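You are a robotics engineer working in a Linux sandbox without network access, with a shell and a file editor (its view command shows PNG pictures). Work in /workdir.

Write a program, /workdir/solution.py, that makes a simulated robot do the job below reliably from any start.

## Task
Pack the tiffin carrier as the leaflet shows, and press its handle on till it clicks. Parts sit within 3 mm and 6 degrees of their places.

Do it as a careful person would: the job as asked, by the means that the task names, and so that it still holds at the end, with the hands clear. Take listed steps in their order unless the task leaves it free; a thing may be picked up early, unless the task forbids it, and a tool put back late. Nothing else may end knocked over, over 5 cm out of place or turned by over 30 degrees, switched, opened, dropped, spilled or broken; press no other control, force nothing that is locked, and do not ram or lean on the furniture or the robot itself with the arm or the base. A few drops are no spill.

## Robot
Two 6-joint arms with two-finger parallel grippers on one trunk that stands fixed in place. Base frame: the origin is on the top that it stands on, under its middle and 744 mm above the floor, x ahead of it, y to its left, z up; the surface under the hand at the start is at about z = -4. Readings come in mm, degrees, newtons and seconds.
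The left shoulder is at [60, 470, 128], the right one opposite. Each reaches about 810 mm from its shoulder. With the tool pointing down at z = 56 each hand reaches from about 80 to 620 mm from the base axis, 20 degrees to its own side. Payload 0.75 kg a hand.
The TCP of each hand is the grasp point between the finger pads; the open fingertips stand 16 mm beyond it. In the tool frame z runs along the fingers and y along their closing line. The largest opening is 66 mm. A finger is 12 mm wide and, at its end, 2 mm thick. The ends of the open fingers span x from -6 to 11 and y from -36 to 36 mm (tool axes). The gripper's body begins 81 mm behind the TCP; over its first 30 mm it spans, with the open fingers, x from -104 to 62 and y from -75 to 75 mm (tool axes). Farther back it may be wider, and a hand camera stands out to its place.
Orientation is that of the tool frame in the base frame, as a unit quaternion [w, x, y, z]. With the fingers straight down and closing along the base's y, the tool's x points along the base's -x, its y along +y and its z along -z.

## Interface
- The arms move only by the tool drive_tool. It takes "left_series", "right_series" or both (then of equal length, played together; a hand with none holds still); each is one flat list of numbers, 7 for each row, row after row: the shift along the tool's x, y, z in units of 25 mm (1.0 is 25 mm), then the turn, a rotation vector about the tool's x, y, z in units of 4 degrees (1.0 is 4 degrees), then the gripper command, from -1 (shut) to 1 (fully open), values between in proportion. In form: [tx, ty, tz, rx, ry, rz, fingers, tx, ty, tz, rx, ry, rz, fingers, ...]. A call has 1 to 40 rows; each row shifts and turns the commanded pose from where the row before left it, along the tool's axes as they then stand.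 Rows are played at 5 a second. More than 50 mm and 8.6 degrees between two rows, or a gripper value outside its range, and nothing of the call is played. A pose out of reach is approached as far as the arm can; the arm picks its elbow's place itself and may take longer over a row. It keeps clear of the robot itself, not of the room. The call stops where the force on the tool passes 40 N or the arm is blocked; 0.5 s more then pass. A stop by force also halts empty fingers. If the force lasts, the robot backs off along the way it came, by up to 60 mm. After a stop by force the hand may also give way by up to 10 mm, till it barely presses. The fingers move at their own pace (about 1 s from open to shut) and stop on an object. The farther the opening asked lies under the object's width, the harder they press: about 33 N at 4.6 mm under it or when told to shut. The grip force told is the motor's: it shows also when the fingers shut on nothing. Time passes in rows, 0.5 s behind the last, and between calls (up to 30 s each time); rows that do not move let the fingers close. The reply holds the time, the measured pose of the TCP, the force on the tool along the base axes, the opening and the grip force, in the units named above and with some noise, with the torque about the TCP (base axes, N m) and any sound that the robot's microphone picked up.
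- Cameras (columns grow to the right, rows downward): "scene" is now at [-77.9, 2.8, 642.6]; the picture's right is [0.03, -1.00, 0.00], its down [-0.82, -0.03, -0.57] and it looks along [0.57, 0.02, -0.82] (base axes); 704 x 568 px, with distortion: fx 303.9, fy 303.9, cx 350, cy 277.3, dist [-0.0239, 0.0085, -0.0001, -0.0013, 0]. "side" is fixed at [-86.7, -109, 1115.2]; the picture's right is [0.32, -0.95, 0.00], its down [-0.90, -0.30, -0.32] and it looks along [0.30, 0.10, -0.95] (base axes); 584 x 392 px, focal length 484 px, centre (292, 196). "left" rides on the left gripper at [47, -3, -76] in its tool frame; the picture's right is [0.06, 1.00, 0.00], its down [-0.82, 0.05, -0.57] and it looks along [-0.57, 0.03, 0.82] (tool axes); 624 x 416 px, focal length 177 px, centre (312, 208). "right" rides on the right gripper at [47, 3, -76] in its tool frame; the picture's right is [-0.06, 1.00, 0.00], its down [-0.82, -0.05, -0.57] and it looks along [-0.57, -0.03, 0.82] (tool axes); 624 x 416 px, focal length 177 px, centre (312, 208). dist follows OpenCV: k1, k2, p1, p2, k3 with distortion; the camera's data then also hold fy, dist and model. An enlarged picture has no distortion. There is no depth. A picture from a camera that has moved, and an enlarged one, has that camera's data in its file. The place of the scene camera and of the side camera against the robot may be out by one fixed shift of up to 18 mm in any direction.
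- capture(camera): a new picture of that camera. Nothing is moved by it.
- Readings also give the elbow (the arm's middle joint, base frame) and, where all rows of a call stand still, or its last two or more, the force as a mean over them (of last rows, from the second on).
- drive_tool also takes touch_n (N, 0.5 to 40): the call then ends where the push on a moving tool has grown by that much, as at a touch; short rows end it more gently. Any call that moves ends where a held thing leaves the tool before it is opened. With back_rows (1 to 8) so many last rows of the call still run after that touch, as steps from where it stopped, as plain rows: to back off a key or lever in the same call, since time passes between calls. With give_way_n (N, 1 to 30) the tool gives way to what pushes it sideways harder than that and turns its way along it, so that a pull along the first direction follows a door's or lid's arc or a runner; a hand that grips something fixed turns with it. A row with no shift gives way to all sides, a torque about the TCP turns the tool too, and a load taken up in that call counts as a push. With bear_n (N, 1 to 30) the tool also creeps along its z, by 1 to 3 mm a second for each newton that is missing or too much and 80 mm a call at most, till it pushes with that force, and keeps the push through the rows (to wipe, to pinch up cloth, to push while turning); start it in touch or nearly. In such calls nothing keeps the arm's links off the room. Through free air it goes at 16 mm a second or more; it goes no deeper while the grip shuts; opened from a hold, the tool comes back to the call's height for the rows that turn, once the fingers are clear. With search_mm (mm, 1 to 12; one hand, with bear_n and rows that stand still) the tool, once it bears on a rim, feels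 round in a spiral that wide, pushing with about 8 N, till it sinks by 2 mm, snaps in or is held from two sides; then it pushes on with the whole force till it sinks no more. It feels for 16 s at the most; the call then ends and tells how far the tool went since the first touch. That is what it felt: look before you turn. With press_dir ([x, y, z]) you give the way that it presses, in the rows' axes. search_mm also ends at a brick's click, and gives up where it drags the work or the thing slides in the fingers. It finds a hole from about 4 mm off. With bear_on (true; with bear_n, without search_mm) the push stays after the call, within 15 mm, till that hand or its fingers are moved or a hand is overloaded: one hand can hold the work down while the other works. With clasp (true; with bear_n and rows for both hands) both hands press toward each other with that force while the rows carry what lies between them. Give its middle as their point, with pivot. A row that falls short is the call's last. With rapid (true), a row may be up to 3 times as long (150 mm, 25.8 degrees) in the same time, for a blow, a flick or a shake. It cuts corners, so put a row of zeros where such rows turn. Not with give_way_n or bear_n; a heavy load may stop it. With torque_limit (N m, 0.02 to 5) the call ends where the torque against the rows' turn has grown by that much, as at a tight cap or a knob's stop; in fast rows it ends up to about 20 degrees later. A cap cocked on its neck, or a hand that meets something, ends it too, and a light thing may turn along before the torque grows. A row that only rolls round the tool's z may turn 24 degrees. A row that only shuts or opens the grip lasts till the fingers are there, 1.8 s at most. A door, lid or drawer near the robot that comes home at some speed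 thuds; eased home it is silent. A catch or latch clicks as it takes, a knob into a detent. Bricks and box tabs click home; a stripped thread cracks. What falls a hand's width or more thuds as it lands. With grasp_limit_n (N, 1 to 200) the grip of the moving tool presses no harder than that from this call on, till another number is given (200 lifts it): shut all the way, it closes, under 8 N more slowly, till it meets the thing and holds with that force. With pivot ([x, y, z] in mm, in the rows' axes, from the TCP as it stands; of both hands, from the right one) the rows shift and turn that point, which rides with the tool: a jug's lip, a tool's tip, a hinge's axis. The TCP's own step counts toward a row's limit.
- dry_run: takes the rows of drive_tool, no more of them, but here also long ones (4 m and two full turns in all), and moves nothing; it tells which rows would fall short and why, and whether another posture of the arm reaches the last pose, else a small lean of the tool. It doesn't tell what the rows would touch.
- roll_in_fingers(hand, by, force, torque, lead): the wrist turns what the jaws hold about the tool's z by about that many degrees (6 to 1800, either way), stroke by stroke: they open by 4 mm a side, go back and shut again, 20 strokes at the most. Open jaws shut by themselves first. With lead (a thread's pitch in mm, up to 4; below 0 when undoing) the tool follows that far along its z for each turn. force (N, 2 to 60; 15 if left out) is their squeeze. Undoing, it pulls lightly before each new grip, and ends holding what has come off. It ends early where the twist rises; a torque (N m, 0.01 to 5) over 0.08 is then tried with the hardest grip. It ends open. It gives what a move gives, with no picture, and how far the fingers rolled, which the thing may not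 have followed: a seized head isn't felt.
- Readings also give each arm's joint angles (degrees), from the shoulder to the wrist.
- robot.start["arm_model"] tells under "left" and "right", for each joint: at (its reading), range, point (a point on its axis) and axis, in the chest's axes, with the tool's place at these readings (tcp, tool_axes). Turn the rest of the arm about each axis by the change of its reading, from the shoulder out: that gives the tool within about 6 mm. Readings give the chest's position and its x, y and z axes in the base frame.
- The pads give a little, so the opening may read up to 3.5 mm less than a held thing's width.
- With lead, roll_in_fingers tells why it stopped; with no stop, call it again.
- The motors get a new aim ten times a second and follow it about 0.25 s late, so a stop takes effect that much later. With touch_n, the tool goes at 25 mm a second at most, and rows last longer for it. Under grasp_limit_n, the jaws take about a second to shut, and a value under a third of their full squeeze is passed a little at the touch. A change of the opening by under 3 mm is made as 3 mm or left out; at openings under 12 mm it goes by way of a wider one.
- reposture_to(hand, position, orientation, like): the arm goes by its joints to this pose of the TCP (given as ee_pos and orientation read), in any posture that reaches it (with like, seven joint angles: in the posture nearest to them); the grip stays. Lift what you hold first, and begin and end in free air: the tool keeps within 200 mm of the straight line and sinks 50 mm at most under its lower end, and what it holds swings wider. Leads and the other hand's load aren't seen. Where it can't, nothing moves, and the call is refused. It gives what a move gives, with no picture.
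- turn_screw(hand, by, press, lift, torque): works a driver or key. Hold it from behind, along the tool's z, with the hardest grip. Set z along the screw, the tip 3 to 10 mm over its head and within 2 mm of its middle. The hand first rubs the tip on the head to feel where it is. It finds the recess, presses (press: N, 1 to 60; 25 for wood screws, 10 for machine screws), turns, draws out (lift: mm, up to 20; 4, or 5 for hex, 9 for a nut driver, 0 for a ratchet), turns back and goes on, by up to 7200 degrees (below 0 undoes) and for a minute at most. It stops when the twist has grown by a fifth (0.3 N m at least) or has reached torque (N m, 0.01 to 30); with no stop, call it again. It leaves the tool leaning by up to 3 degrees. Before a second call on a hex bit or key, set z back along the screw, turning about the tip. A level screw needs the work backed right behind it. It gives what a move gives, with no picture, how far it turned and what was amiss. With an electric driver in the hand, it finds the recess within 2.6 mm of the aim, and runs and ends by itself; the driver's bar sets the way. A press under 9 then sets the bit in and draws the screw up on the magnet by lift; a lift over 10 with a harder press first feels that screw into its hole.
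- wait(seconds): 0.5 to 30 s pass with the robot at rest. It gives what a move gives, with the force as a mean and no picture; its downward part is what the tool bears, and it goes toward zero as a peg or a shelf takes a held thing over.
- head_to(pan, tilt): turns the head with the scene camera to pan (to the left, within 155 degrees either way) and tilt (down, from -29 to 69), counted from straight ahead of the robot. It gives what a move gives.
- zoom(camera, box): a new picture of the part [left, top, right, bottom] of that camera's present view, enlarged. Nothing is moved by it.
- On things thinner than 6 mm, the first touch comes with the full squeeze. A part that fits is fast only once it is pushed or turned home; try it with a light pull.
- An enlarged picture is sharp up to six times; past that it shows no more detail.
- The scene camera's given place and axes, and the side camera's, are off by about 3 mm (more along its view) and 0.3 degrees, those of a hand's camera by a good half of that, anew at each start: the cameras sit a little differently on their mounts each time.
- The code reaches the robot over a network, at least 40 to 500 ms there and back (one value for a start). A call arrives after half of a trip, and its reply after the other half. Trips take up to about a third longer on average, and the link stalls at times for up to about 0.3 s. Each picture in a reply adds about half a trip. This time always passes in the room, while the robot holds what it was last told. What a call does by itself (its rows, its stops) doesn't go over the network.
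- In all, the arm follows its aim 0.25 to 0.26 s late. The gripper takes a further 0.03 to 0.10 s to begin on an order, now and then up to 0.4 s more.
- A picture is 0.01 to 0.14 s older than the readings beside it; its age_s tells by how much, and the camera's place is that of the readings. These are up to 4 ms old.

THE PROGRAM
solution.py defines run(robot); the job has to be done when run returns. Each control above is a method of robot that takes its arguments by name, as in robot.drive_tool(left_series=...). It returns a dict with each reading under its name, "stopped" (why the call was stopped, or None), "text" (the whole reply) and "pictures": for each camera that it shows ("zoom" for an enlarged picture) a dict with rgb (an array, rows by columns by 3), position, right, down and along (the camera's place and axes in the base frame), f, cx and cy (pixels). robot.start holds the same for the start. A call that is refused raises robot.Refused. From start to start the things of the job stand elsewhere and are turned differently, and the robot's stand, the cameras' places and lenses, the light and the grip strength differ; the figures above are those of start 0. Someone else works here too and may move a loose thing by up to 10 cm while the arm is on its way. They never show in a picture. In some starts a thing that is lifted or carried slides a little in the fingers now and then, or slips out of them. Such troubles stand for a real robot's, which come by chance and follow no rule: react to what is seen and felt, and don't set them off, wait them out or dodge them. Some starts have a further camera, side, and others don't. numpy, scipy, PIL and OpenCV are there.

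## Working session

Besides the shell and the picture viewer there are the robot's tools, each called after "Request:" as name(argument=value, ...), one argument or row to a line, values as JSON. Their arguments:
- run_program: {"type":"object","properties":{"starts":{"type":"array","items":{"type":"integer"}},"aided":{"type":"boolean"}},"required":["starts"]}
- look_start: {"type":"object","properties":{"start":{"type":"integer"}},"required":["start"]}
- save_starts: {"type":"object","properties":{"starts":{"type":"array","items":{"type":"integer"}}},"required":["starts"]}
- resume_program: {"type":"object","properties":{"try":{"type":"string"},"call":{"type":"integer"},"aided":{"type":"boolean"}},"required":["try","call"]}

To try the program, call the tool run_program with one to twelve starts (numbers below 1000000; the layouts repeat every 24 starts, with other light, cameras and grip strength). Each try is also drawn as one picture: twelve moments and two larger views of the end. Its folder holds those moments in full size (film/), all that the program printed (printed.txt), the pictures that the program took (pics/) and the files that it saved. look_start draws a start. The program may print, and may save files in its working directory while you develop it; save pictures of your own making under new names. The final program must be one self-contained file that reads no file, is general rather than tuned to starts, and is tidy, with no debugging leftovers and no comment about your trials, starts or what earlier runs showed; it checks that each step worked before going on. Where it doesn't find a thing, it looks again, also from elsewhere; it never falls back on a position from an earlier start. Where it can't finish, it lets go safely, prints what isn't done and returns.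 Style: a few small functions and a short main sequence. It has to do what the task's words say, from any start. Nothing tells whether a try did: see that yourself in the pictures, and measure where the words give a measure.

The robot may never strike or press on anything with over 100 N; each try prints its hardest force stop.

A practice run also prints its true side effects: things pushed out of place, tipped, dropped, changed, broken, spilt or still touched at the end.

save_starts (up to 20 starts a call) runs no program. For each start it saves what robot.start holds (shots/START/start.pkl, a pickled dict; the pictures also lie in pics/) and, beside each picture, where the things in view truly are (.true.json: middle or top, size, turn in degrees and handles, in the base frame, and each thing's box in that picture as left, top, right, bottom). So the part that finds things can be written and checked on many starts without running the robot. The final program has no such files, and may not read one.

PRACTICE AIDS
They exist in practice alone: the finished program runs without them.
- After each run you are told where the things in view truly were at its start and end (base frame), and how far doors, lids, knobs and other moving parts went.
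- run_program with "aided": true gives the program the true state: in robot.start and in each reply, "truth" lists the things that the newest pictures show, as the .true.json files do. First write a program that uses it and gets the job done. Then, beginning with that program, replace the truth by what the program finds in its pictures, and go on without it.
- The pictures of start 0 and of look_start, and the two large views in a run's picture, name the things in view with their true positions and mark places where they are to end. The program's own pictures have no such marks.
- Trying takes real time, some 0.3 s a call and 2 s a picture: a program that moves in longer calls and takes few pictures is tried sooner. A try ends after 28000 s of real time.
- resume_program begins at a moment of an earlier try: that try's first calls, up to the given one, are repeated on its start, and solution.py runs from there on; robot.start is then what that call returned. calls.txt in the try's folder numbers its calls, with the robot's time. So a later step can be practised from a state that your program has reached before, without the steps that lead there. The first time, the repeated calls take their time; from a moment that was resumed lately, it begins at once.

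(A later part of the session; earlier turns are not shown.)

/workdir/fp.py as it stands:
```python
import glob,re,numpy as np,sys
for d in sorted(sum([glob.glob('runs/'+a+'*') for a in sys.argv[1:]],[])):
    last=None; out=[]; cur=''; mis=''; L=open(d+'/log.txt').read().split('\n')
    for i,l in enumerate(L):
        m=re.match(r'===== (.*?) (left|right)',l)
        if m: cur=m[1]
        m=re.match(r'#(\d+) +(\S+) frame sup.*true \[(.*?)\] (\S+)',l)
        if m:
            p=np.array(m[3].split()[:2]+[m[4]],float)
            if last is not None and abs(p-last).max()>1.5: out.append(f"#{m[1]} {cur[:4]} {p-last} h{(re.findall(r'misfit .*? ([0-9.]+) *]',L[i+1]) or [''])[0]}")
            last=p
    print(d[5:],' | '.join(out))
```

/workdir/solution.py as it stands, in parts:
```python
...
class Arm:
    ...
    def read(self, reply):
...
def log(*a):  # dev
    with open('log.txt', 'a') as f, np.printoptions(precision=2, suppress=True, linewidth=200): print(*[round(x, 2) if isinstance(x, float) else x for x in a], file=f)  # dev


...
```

Request:
run_program(
  starts=[93,117],
  aided=true,
)

```text
start 93: the program ran to its end; ended at 601 s after 413 calls; force stops 0; side effects: none; picture: runs/031_start93/film.png
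truly, at the start (base frame, mm): tiffin frame middle [324.0, 21.0, 121.0], turned -90.0 degrees; yellow tiffin pot middle [307.0, -393.0, 29.0], turned -42.0 degrees; green tiffin pot middle [480.0, 376.0, 29.0], turned -125.0 degrees; blue tiffin pot middle [326.0, -127.0, 29.0], turned 97.0 degrees; pink tiffin pot middle [237.0, 392.0, 29.0], turned -12.0 degrees; chilli sauce cup middle [355.0, 385.0, 17.0], turned -47.0 degrees; tiffin lid middle [106.0, -192.0, 15.0], turned -126.0 degrees; carrying handle middle [229.0, 256.0, 29.0], turned -17.0 degrees; tiffin leaflet middle [571.0, 46.0, 123.0], turned -92.0 degrees; tiffin parts board middle [320.0, 317.0, -5.0], turned -107.0 degrees; tiffin parts board middle [311.0, -263.0, -5.0], turned -79.0 degrees
truly, at the end (base frame, mm): tiffin frame middle [325.0, 24.0, 121.0], turned -89.0 degrees; yellow tiffin pot middle [326.0, 22.0, 24.0], turned 92.0 degrees; green tiffin pot middle [326.0, 24.0, 74.0], turned -90.0 degrees; blue tiffin pot middle [326.0, 24.0, 124.0], turned 91.0 degrees; pink tiffin pot middle [327.0, 23.0, 174.0], turned -89.0 degrees; chilli sauce cup middle [327.0, 22.0, 174.0], turned -136.0 degrees; tiffin lid middle [325.0, 23.0, 213.0], turned 55.0 degrees; carrying handle middle [325.0, 24.0, 262.0], turned 91.0 degrees; tiffin parts board middle [320.0, 317.0, -5.0], turned -107.0 degrees; tiffin parts board middle [311.0, -263.0, -5.0], turned -79.0 degrees
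The tiffin carrier is packed, and its handle has clicked.

start 117: the program ran to its end; ended at 665 s after 420 calls; force stops 0; side effects: none; picture: runs/031_start117/film.png
truly, at the start (base frame, mm): tiffin frame middle [324.0, 21.0, 121.0], turned -90.0 degrees; yellow tiffin pot middle [307.0, -393.0, 29.0], turned -42.0 degrees; green tiffin pot middle [480.0, 376.0, 29.0], turned -125.0 degrees; blue tiffin pot middle [326.0, -127.0, 29.0], turned 97.0 degrees; pink tiffin pot middle [236.0, 392.0, 29.0], turned -12.0 degrees; chilli sauce cup middle [354.0, 385.0, 17.0], turned -47.0 degrees; tiffin lid middle [106.0, -192.0, 15.0], turned -126.0 degrees; carrying handle middle [229.0, 256.0, 29.0], turned -17.0 degrees; tiffin parts board middle [311.0, -263.0, -5.0], turned -79.0 degrees; tiffin parts board middle [320.0, 317.0, -5.0], turned -107.0 degrees; tiffin leaflet middle [571.0, 46.0, 123.0], turned -92.0 degrees
truly, at the end (base frame, mm): tiffin frame middle [325.0, 23.0, 121.0], turned -89.0 degrees; yellow tiffin pot middle [325.0, 24.0, 24.0], turned 92.0 degrees; green tiffin pot middle [325.0, 24.0, 74.0], turned -89.0 degrees; blue tiffin pot middle [326.0, 24.0, 124.0], turned 91.0 degrees; pink tiffin pot middle [326.0, 24.0, 174.0], turned -90.0 degrees; chilli sauce cup middle [326.0, 25.0, 174.0], turned -135.0 degrees; tiffin lid middle [326.0, 24.0, 213.0], turned 60.0 degrees; carrying handle middle [325.0, 23.0, 262.0], turned 91.0 degrees; tiffin parts board middle [320.0, 317.0, -5.0], turned -107.0 degrees; tiffin parts board middle [311.0, -263.0, -5.0], turned -79.0 degrees
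The tiffin carrier is packed, and its handle has clicked.
```

```bash
cd /workdir && cp final_029.py solution.py && python3 fp.py 031; for s in 93 117; do echo "--- $s"; python3 - <<EOF
import re,numpy as np
L=open('runs/031_start$s/log.txt').read().split('\n')
last=None
for i,l in enumerate(L):
    if l.startswith('====='): print(l[:100])
    m=re.match(r'#(\d+) +(\S+) frame sup.*true \[(.*?)\] (\S+)',l)
    if m:
        p=np.array(m[3].split()[:2]+[m[4]],float)
        if last is None or abs(p-last).max()>0.3: print('  ',m[1],m[2],p,'|',L[i+1][:130])
        last=p
EOF
done
```

```text
031_start117 #29 yell [0. 2. 0.] h136.82
031_start93 #29 yell [1. 2. 1.] h131.48
--- 93
   1 inspect [324.  21. -90.] | #2 inspect leaflet sup 0.67 [(779, 0.68)] 1
===== yellow pot right 0.43 lean 42.0 [36.17 39.78 -2.87] up False
   29 base [325.  23. -89.] |   misfit [ -0.48   0.17 131.48] [-0.2  -2.79  1.15]
   33 base [325.  24. -89.] |   misfit [ 0.19 -0.2  74.45] [-0.19  0.32  0.12]
===== green pot left 0.47 lean 48.0 [-38.54  37.16   1.86] up True
===== blue pot right 0.38 lean 36.0 [-38.77 -36.9   -0.93] up True
   85 base [326.  24. -89.] |   misfit [  1.14   0.06 175.73] [-0.62  0.21  0.07]
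===== sauce cup left 0.37 lean 0.0 [ 1.  0. 38.] up True
===== pink pot left 0.37 lean 36.0 [ 36.06 -39.9   -3.87] up False
===== lid right 0.3 lean 50.0 [ 3.95 -0.   37.62] up True
===== handle left 0.24 lean 33.23 [-0.13 -0.58 50.16] up False
===== press left 45.0
--- 117
   1 inspect [324.  21. -90.] | #2 inspect leaflet sup 0.73 [(865, 0.74)] 1
===== yellow pot right 0.46 lean 42.0 [36.17 39.78 -2.87] up False
   29 base [324.  23. -90.] |   misfit [  0.45   0.19 136.82] [0.17 0.4  0.36]
===== green pot left 0.48 lean 48.0 [-38.54  37.16   1.86] up True
   49 base [325.  24. -90.] |   misfit [ -1.    -0.57 249.5 ] [-0.32 -0.08 -0.29]
   53 base [325.  23. -89.] |   misfit [ -0.39   0.11 126.93] [-0.33 -0.38 -0.17]
===== blue pot right 0.39 lean 36.0 [-38.77 -36.9   -0.93] up True
===== sauce cup left 0.37 lean 0.0 [ 1.  0. 38.] up True
===== pink pot left 0.36 lean 36.0 [ 36.06 -39.9   -3.87] up False
===== lid right 0.3 lean 50.0 [ 3.95 -0.   37.62] up True
===== handle left 0.23 lean 33.23 [-0.13 -0.58 50.16] up False
===== press left 45.0
```

```bash
cd /workdir && cmp solution.py runs/030_start93/solution.py && echo same
```

```text
same
```

Request:
run_program(
  starts=[137,138,139,140,142,143,144,145,146,147,150,155],
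)

```text
start 137: the program ran to its end; ended at 642 s after 394 calls; force stops 0; side effects: none; picture: runs/032_start137/film.png
truly, at the start (base frame, mm): tiffin frame middle [392.0, -62.0, 128.0], turned -86.0 degrees; yellow tiffin pot middle [376.0, -465.0, 36.0], turned -105.0 degrees; green tiffin pot middle [423.0, 162.0, 36.0], turned -99.0 degrees; blue tiffin pot middle [413.0, -266.0, 36.0], turned -74.0 degrees; pink tiffin pot middle [237.0, 355.0, 36.0], turned 125.0 degrees; chilli sauce cup middle [427.0, 286.0, 24.0], turned -137.0 degrees; tiffin lid middle [156.0, -233.0, 22.0], turned 77.0 degrees; carrying handle middle [267.0, 167.0, 36.0], turned -9.0 degrees; tiffin parts board middle [350.0, 240.0, 2.0], turned -99.0 degrees; tiffin parts board middle [348.0, -347.0, 2.0], turned -74.0 degrees; tiffin leaflet middle [627.0, -55.0, 130.0], turned -92.0 degrees
truly, at the end (base frame, mm): tiffin frame middle [392.0, -62.0, 128.0], turned -86.0 degrees; yellow tiffin pot middle [393.0, -62.0, 31.0], turned -86.0 degrees; green tiffin pot middle [393.0, -61.0, 81.0], turned -87.0 degrees; blue tiffin pot middle [393.0, -62.0, 131.0], turned -86.0 degrees; pink tiffin pot middle [392.0, -62.0, 181.0], turned 93.0 degrees; chilli sauce cup middle [392.0, -61.0, 181.0], turned 43.0 degrees; tiffin lid middle [393.0, -62.0, 220.0], turned -69.0 degrees; carrying handle middle [392.0, -62.0, 269.0], turned 94.0 degrees; tiffin parts board middle [348.0, -347.0, 2.0], turned -74.0 degrees; tiffin parts board middle [350.0, 240.0, 2.0], turned -99.0 degrees
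The tiffin carrier is packed, and its handle has clicked.

start 138: the program ran to its end; ended at 696 s after 389 calls; force stops 0; side effects: none; picture: runs/032_start138/film.png
truly, at the start (base frame, mm): tiffin frame middle [409.0, -67.0, 124.0], turned -80.0 degrees; yellow tiffin pot middle [411.0, -481.0, 32.0], turned 168.0 degrees; green tiffin pot middle [417.0, 157.0, 32.0], turned -111.0 degrees; blue tiffin pot middle [440.0, -287.0, 32.0], turned -68.0 degrees; pink tiffin pot middle [298.0, 358.0, 32.0], turned 41.0 degrees; chilli sauce cup middle [432.0, 279.0, 21.0], turned 32.0 degrees; tiffin lid middle [195.0, -303.0, 22.0], turned -44.0 degrees; carrying handle middle [266.0, 195.0, 32.0], turned -21.0 degrees; tiffin parts board middle [362.0, 248.0, -1.0], turned -111.0 degrees; tiffin leaflet middle [621.0, -62.0, 126.0], turned -93.0 degrees; tiffin parts board middle [384.0, -375.0, -1.0], turned -68.0 degrees
truly, at the end (base frame, mm): tiffin frame middle [409.0, -67.0, 124.0], turned -80.0 degrees; yellow tiffin pot middle [410.0, -67.0, 27.0], turned 100.0 degrees; green tiffin pot middle [410.0, -68.0, 77.0], turned -80.0 degrees; blue tiffin pot middle [410.0, -67.0, 127.0], turned -79.0 degrees; pink tiffin pot middle [410.0, -66.0, 177.0], turned 100.0 degrees; chilli sauce cup middle [410.0, -66.0, 177.0], turned -164.0 degrees; tiffin lid middle [409.0, -67.0, 216.0], turned 178.0 degrees; carrying handle middle [409.0, -67.0, 265.0], turned -80.0 degrees; tiffin parts board middle [384.0, -375.0, -1.0], turned -68.0 degrees; tiffin parts board middle [362.0, 248.0, -1.0], turned -111.0 degrees
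The tiffin carrier is packed, and its handle has clicked.

start 139: the program ran to its end; ended at 630 s after 375 calls; force stops 0; side effects: none; picture: runs/032_start139/film.png
truly, at the start (base frame, mm): tiffin frame middle [364.0, 11.0, 128.0], turned -91.0 degrees; yellow tiffin pot middle [347.0, -418.0, 36.0], turned -138.0 degrees; green tiffin pot middle [424.0, 258.0, 36.0], turned -103.0 degrees; blue tiffin pot middle [479.0, -248.0, 36.0], turned -161.0 degrees; pink tiffin pot middle [316.0, 475.0, 36.0], turned -62.0 degrees; chilli sauce cup middle [512.0, 412.0, 25.0], turned -96.0 degrees; tiffin lid middle [197.0, -200.0, 26.0], turned 78.0 degrees; carrying handle middle [268.0, 273.0, 36.0], turned -13.0 degrees; tiffin leaflet middle [605.0, 31.0, 130.0], turned -88.0 degrees; tiffin parts board middle [355.0, 340.0, 3.0], turned -103.0 degrees; tiffin parts board middle [375.0, -273.0, 3.0], turned -68.0 degrees
truly, at the end (base frame, mm): tiffin frame middle [364.0, 11.0, 128.0], turned -91.0 degrees; yellow tiffin pot middle [365.0, 12.0, 31.0], turned -91.0 degrees; green tiffin pot middle [364.0, 11.0, 81.0], turned -91.0 degrees; blue tiffin pot middle [365.0, 11.0, 131.0], turned 90.0 degrees; pink tiffin pot middle [364.0, 11.0, 181.0], turned 89.0 degrees; chilli sauce cup middle [363.0, 11.0, 182.0], turned -6.0 degrees; tiffin lid middle [364.0, 10.0, 221.0], turned -51.0 degrees; carrying handle middle [364.0, 11.0, 269.0], turned -90.0 degrees; tiffin parts board middle [355.0, 340.0, 3.0], turned -103.0 degrees; tiffin parts board middle [375.0, -273.0, 3.0], turned -68.0 degrees
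Setback: the blue pot is not where it was
The tiffin carrier is packed, and its handle has clicked.

start 140: the program ran to its end; ended at 580 s after 376 calls; force stops 0; side effects: none; picture: runs/032_start140/film.png
truly, at the start (base frame, mm): tiffin frame middle [377.0, -55.0, 126.0], turned -84.0 degrees; yellow tiffin pot middle [392.0, -467.0, 34.0], turned -34.0 degrees; green tiffin pot middle [429.0, 142.0, 34.0], turned -98.0 degrees; blue tiffin pot middle [428.0, -260.0, 34.0], turned -70.0 degrees; pink tiffin pot middle [270.0, 337.0, 34.0], turned -163.0 degrees; chilli sauce cup middle [439.0, 282.0, 22.0], turned -28.0 degrees; tiffin lid middle [182.0, -281.0, 23.0], turned 66.0 degrees; carrying handle middle [272.0, 145.0, 34.0], turned -8.0 degrees; tiffin parts board middle [354.0, 218.0, 0.0], turned -98.0 degrees; tiffin leaflet middle [625.0, -35.0, 128.0], turned -91.0 degrees; tiffin parts board middle [369.0, -345.0, 0.0], turned -70.0 degrees
truly, at the end (base frame, mm): tiffin frame middle [377.0, -55.0, 126.0], turned -85.0 degrees; yellow tiffin pot middle [377.0, -56.0, 29.0], turned 96.0 degrees; green tiffin pot middle [377.0, -56.0, 79.0], turned -85.0 degrees; blue tiffin pot middle [378.0, -55.0, 129.0], turned -84.0 degrees; pink tiffin pot middle [378.0, -54.0, 179.0], turned 96.0 degrees; chilli sauce cup middle [378.0, -54.0, 179.0], turned -53.0 degrees; tiffin lid middle [377.0, -55.0, 218.0], turned -75.0 degrees; carrying handle middle [377.0, -55.0, 267.0], turned -84.0 degrees; tiffin parts board middle [369.0, -345.0, 0.0], turned -70.0 degrees; tiffin parts board middle [354.0, 218.0, 0.0], turned -98.0 degrees
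The tiffin carrier is packed, and its handle has clicked.

start 142: the program ran to its end; ended at 707 s after 387 calls; force stops 0; side effects: none; picture: runs/032_start142/film.png
truly, at the start (base frame, mm): tiffin frame middle [406.0, 16.0, 127.0], turned -100.0 degrees; yellow tiffin pot middle [338.0, -335.0, 35.0], turned 152.0 degrees; green tiffin pot middle [436.0, 217.0, 35.0], turned -113.0 degrees; blue tiffin pot middle [393.0, -159.0, 35.0], turned -89.0 degrees; pink tiffin pot middle [282.0, 433.0, 35.0], turned -49.0 degrees; chilli sauce cup middle [503.0, 388.0, 23.0], turned -18.0 degrees; tiffin lid middle [144.0, -113.0, 24.0], turned 179.0 degrees; carrying handle middle [183.0, 251.0, 13.0], turned 79.0 degrees; tiffin parts board middle [309.0, -221.0, 1.0], turned -89.0 degrees; tiffin parts board middle [382.0, 310.0, 1.0], turned -113.0 degrees; tiffin leaflet middle [626.0, -27.0, 129.0], turned -97.0 degrees
truly, at the end (base frame, mm): tiffin frame middle [406.0, 16.0, 127.0], turned -101.0 degrees; yellow tiffin pot middle [407.0, 16.0, 29.0], turned 80.0 degrees; green tiffin pot middle [407.0, 16.0, 79.0], turned -101.0 degrees; blue tiffin pot middle [408.0, 16.0, 129.0], turned -101.0 degrees; pink tiffin pot middle [408.0, 17.0, 179.0], turned 79.0 degrees; chilli sauce cup middle [408.0, 17.0, 180.0], turned 61.0 degrees; tiffin lid middle [408.0, 17.0, 219.0], turned 89.0 degrees; carrying handle middle [406.0, 16.0, 268.0], turned 79.0 degrees; tiffin parts board middle [383.0, 310.0, 1.0], turned -113.0 degrees; tiffin parts board middle [309.0, -221.0, 1.0], turned -89.0 degrees
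The tiffin carrier is packed, and its handle has clicked.

start 143: the program ran to its end; ended at 828 s after 412 calls; force stops 0; side effects: none; picture: runs/032_start143/film.png
truly, at the start (base frame, mm): tiffin frame middle [372.0, -48.0, 122.0], turned -90.0 degrees; yellow tiffin pot middle [341.0, -440.0, 30.0], turned 12.0 degrees; green tiffin pot middle [420.0, 171.0, 30.0], turned -100.0 degrees; blue tiffin pot middle [401.0, -267.0, 30.0], turned -73.0 degrees; pink tiffin pot middle [176.0, 330.0, 27.0], turned -84.0 degrees; chilli sauce cup middle [491.0, 269.0, 19.0], turned -32.0 degrees; tiffin lid middle [221.0, -289.0, 20.0], turned -163.0 degrees; carrying handle middle [264.0, 179.0, 30.0], turned -10.0 degrees; tiffin parts board middle [348.0, 251.0, -3.0], turned -100.0 degrees; tiffin parts board middle [338.0, -350.0, -3.0], turned -73.0 degrees; tiffin leaflet middle [620.0, -12.0, 125.0], turned -90.0 degrees
truly, at the end (base frame, mm): tiffin frame middle [372.0, -48.0, 122.0], turned -90.0 degrees; yellow tiffin pot middle [372.0, -49.0, 25.0], turned -90.0 degrees; green tiffin pot middle [372.0, -49.0, 75.0], turned -91.0 degrees; blue tiffin pot middle [372.0, -49.0, 125.0], turned -90.0 degrees; pink tiffin pot middle [372.0, -50.0, 175.0], turned 89.0 degrees; chilli sauce cup middle [373.0, -50.0, 176.0], turned 148.0 degrees; tiffin lid middle [373.0, -49.0, 215.0], turned 62.0 degrees; carrying handle middle [372.0, -48.0, 264.0], turned -90.0 degrees; tiffin parts board middle [338.0, -350.0, -3.0], turned -73.0 degrees; tiffin parts board middle [348.0, 251.0, -3.0], turned -100.0 degrees
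Setback: the yellow pot is not where it was
Setback: the right arm was stopped: stopped in row 9 (right hand): the held thing left the tool; the commanded pose is now the measured one
The tiffin carrier is packed, and its handle has clicked.

start 144: the program ran to its end; ended at 743 s after 380 calls; force stops 0; side effects: none; picture: runs/032_start144/film.png
truly, at the start (base frame, mm): tiffin frame middle [343.0, -4.0, 130.0], turned -78.0 degrees; yellow tiffin pot middle [354.0, -459.0, 38.0], turned -93.0 degrees; green tiffin pot middle [392.0, 206.0, 38.0], turned -101.0 degrees; blue tiffin pot middle [401.0, -217.0, 38.0], turned -63.0 degrees; pink tiffin pot middle [258.0, 397.0, 38.0], turned -45.0 degrees; chilli sauce cup middle [382.0, 339.0, 27.0], turned 81.0 degrees; tiffin lid middle [253.0, -266.0, 28.0], turned -154.0 degrees; carrying handle middle [236.0, 216.0, 38.0], turned -11.0 degrees; tiffin parts board middle [321.0, 286.0, 5.0], turned -101.0 degrees; tiffin leaflet middle [590.0, 5.0, 132.0], turned -88.0 degrees; tiffin parts board middle [353.0, -309.0, 5.0], turned -63.0 degrees
truly, at the end (base frame, mm): tiffin frame middle [344.0, -4.0, 130.0], turned -77.0 degrees; yellow tiffin pot middle [345.0, -4.0, 33.0], turned -77.0 degrees; green tiffin pot middle [344.0, -4.0, 83.0], turned -77.0 degrees; blue tiffin pot middle [344.0, -2.0, 133.0], turned -77.0 degrees; pink tiffin pot middle [343.0, -4.0, 183.0], turned 103.0 degrees; chilli sauce cup middle [343.0, -4.0, 183.0], turned -162.0 degrees; tiffin lid middle [343.0, -5.0, 222.0], turned 89.0 degrees; carrying handle middle [344.0, -4.0, 271.0], turned -77.0 degrees; tiffin parts board middle [353.0, -309.0, 5.0], turned -63.0 degrees; tiffin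 parts board middle [321.0, 286.0, 5.0], turned -101.0 degrees
The tiffin carrier is packed, and its handle has clicked.

start 145: the program ran to its end; ended at 630 s after 412 calls; force stops 0; side effects: none; picture: runs/032_start145/film.png
truly, at the start (base frame, mm): tiffin frame middle [380.0, 15.0, 129.0], turned -91.0 degrees; yellow tiffin pot middle [272.0, -433.0, 37.0], turned 4.0 degrees; green tiffin pot middle [414.0, 226.0, 37.0], turned -95.0 degrees; blue tiffin pot middle [357.0, -154.0, 37.0], turned -74.0 degrees; pink tiffin pot middle [225.0, 434.0, 37.0], turned 65.0 degrees; chilli sauce cup middle [431.0, 391.0, 25.0], turned -52.0 degrees; tiffin lid middle [165.0, -149.0, 22.0], turned -111.0 degrees; carrying handle middle [258.0, 221.0, 37.0], turned -5.0 degrees; tiffin parts board middle [336.0, 299.0, 3.0], turned -95.0 degrees; tiffin parts board middle [363.0, -261.0, 3.0], turned -72.0 degrees; tiffin leaflet middle [604.0, 38.0, 131.0], turned -86.0 degrees
truly, at the end (base frame, mm): tiffin frame middle [381.0, 15.0, 129.0], turned -92.0 degrees; yellow tiffin pot middle [382.0, 15.0, 31.0], turned 89.0 degrees; green tiffin pot middle [382.0, 15.0, 81.0], turned -92.0 degrees; blue tiffin pot middle [382.0, 17.0, 131.0], turned -92.0 degrees; pink tiffin pot middle [381.0, 16.0, 181.0], turned -91.0 degrees; chilli sauce cup middle [380.0, 17.0, 182.0], turned 114.0 degrees; tiffin lid middle [381.0, 14.0, 221.0], turned 127.0 degrees; carrying handle middle [381.0, 15.0, 270.0], turned -91.0 degrees; tiffin parts board middle [336.0, 299.0, 3.0], turned -95.0 degrees; tiffin parts board middle [363.0, -261.0, 3.0], turned -72.0 degrees
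Setback: the right arm was stopped: stopped in row 11 (right hand): the held thing left the tool; the commanded pose is now the measured one
The tiffin carrier is packed, and its handle has clicked.

start 146: the program ran to its end; ended at 646 s after 372 calls; force stops 0; side effects: none; picture: runs/032_start146/film.png
truly, at the start (base frame, mm): tiffin frame middle [406.0, -30.0, 121.0], turned -91.0 degrees; yellow tiffin pot middle [377.0, -430.0, 29.0], turned 4.0 degrees; green tiffin pot middle [439.0, 195.0, 29.0], turned -101.0 degrees; blue tiffin pot middle [420.0, -250.0, 29.0], turned -75.0 degrees; pink tiffin pot middle [235.0, 374.0, 29.0], turned 30.0 degrees; chilli sauce cup middle [425.0, 385.0, 18.0], turned 7.0 degrees; tiffin lid middle [209.0, -298.0, 19.0], turned 33.0 degrees; carrying handle middle [283.0, 205.0, 29.0], turned -11.0 degrees; tiffin parts board middle [368.0, 275.0, -4.0], turned -101.0 degrees; tiffin leaflet middle [630.0, -18.0, 123.0], turned -88.0 degrees; tiffin parts board middle [353.0, -330.0, -4.0], turned -75.0 degrees
truly, at the end (base frame, mm): tiffin frame middle [406.0, -30.0, 121.0], turned -91.0 degrees; yellow tiffin pot middle [407.0, -30.0, 24.0], turned 89.0 degrees; green tiffin pot middle [405.0, -30.0, 74.0], turned -91.0 degrees; blue tiffin pot middle [406.0, -29.0, 124.0], turned -92.0 degrees; pink tiffin pot middle [406.0, -30.0, 174.0], turned -91.0 degrees; chilli sauce cup middle [405.0, -30.0, 175.0], turned -9.0 degrees; tiffin lid middle [406.0, -29.0, 214.0], turned -96.0 degrees; carrying handle middle [406.0, -30.0, 262.0], turned -91.0 degrees; tiffin parts board middle [353.0, -330.0, -4.0], turned -75.0 degrees; tiffin parts board middle [368.0, 275.0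, -4.0], turned -101.0 degrees
The tiffin carrier is packed, and its handle has clicked.

start 147: the program ran to its end; ended at 592 s after 383 calls; force stops 0; side effects: none; picture: runs/032_start147/film.png
truly, at the start (base frame, mm): tiffin frame middle [380.0, -71.0, 125.0], turned -83.0 degrees; yellow tiffin pot middle [292.0, -484.0, 33.0], turned 177.0 degrees; green tiffin pot middle [450.0, 180.0, 33.0], turned -109.0 degrees; blue tiffin pot middle [433.0, -374.0, 33.0], turned 99.0 degrees; pink tiffin pot middle [337.0, 358.0, 33.0], turned -109.0 degrees; chilli sauce cup middle [493.0, 312.0, 22.0], turned 168.0 degrees; tiffin lid middle [203.0, -255.0, 23.0], turned 46.0 degrees; carrying handle middle [297.0, 213.0, 33.0], turned -19.0 degrees; tiffin parts board middle [391.0, 270.0, 0.0], turned -109.0 degrees; tiffin leaflet middle [618.0, -61.0, 128.0], turned -93.0 degrees; tiffin parts board middle [323.0, -367.0, 0.0], turned -83.0 degrees
truly, at the end (base frame, mm): tiffin frame middle [380.0, -70.0, 125.0], turned -83.0 degrees; yellow tiffin pot middle [381.0, -71.0, 28.0], turned -83.0 degrees; green tiffin pot middle [382.0, -70.0, 78.0], turned -83.0 degrees; blue tiffin pot middle [381.0, -69.0, 128.0], turned 97.0 degrees; pink tiffin pot middle [380.0, -70.0, 178.0], turned -83.0 degrees; chilli sauce cup middle [381.0, -70.0, 179.0], turned -81.0 degrees; tiffin lid middle [380.0, -70.0, 218.0], turned -97.0 degrees; carrying handle middle [380.0, -70.0, 267.0], turned -83.0 degrees; tiffin parts board middle [323.0, -367.0, 0.0], turned -83.0 degrees; tiffin parts board middle [391.0, 270.0, 0.0], turned -109.0 degrees
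The tiffin carrier is packed, and its handle has clicked.

start 150: the program ran to its end; ended at 661 s after 400 calls; force stops 0; side effects: none; picture: runs/032_start150/film.png
truly, at the start (base frame, mm): tiffin frame middle [371.0, -81.0, 126.0], turned -96.0 degrees; yellow tiffin pot middle [231.0, -505.0, 34.0], turned -122.0 degrees; green tiffin pot middle [426.0, 137.0, 34.0], turned -115.0 degrees; blue tiffin pot middle [385.0, -243.0, 34.0], turned -180.0 degrees; pink tiffin pot middle [421.0, 330.0, 34.0], turned 126.0 degrees; chilli sauce cup middle [531.0, 242.0, 22.0], turned -41.0 degrees; tiffin lid middle [190.0, -316.0, 23.0], turned -6.0 degrees; carrying handle middle [277.0, 185.0, 34.0], turned -25.0 degrees; tiffin parts board middle [376.0, 232.0, 0.0], turned -115.0 degrees; tiffin leaflet middle [622.0, -63.0, 128.0], turned -94.0 degrees; tiffin parts board middle [342.0, -371.0, 0.0], turned -84.0 degrees
truly, at the end (base frame, mm): tiffin frame middle [371.0, -82.0, 126.0], turned -96.0 degrees; yellow tiffin pot middle [371.0, -83.0, 29.0], turned 85.0 degrees; green tiffin pot middle [371.0, -82.0, 79.0], turned -96.0 degrees; blue tiffin pot middle [371.0, -82.0, 129.0], turned 84.0 degrees; pink tiffin pot middle [370.0, -83.0, 179.0], turned 84.0 degrees; chilli sauce cup middle [370.0, -82.0, 179.0], turned -121.0 degrees; tiffin lid middle [369.0, -83.0, 218.0], turned -82.0 degrees; carrying handle middle [371.0, -82.0, 267.0], turned -96.0 degrees; tiffin parts board middle [342.0, -371.0, 0.0], turned -84.0 degrees; tiffin parts board middle [376.0, 232.0, 0.0], turned -115.0 degrees
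The tiffin carrier is packed, and its handle has clicked.

start 155: the program ran to its end; ended at 612 s after 368 calls; force stops 0; side effects: none; picture: runs/032_start155/film.png
truly, at the start (base frame, mm): tiffin frame middle [355.0, -95.0, 126.0], turned -97.0 degrees; yellow tiffin pot middle [254.0, -498.0, 34.0], turned 49.0 degrees; green tiffin pot middle [401.0, 122.0, 34.0], turned -101.0 degrees; blue tiffin pot middle [392.0, -299.0, 34.0], turned -82.0 degrees; pink tiffin pot middle [238.0, 319.0, 34.0], turned 71.0 degrees; chilli sauce cup middle [398.0, 239.0, 23.0], turned -124.0 degrees; tiffin lid middle [220.0, -307.0, 24.0], turned 167.0 degrees; carrying handle middle [245.0, 131.0, 34.0], turned -11.0 degrees; tiffin parts board middle [329.0, 202.0, 1.0], turned -101.0 degrees; tiffin parts board middle [317.0, -371.0, 1.0], turned -82.0 degrees; tiffin leaflet middle [589.0, -66.0, 128.0], turned -89.0 degrees
truly, at the end (base frame, mm): tiffin frame middle [356.0, -95.0, 126.0], turned -97.0 degrees; yellow tiffin pot middle [356.0, -95.0, 29.0], turned -96.0 degrees; green tiffin pot middle [355.0, -94.0, 79.0], turned -97.0 degrees; blue tiffin pot middle [356.0, -94.0, 129.0], turned -96.0 degrees; pink tiffin pot middle [356.0, -94.0, 179.0], turned -97.0 degrees; chilli sauce cup middle [357.0, -95.0, 179.0], turned 168.0 degrees; tiffin lid middle [356.0, -94.0, 218.0], turned 11.0 degrees; carrying handle middle [356.0, -95.0, 267.0], turned 83.0 degrees; tiffin parts board middle [317.0, -371.0, 1.0], turned -82.0 degrees; tiffin parts board middle [330.0, 202.0, 1.0], turned -101.0 degrees
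The tiffin carrier is packed, and its handle has clicked.
```

```bash
cd /workdir && cmp solution.py runs/032_start155/solution.py && echo "final file unchanged"; cat runs/{029,030,032}_start*/printed.txt | sed -E 's/the (left|right) arm was stopped.*held thing left the tool.*/slip-out/; s/the .* is not where it was/part not where it was/' | sort | uniq -c; grep -l "left the tool" runs/{029,030,032}_start*/printed.txt | wc -l
```

```text
final file unchanged
      5 Setback: part not where it was
     10 Setback: slip-out
      1 Setback: the yellow pot has turned too far in the fingers
     25 The tiffin carrier is packed, and its handle has clicked.
6
```

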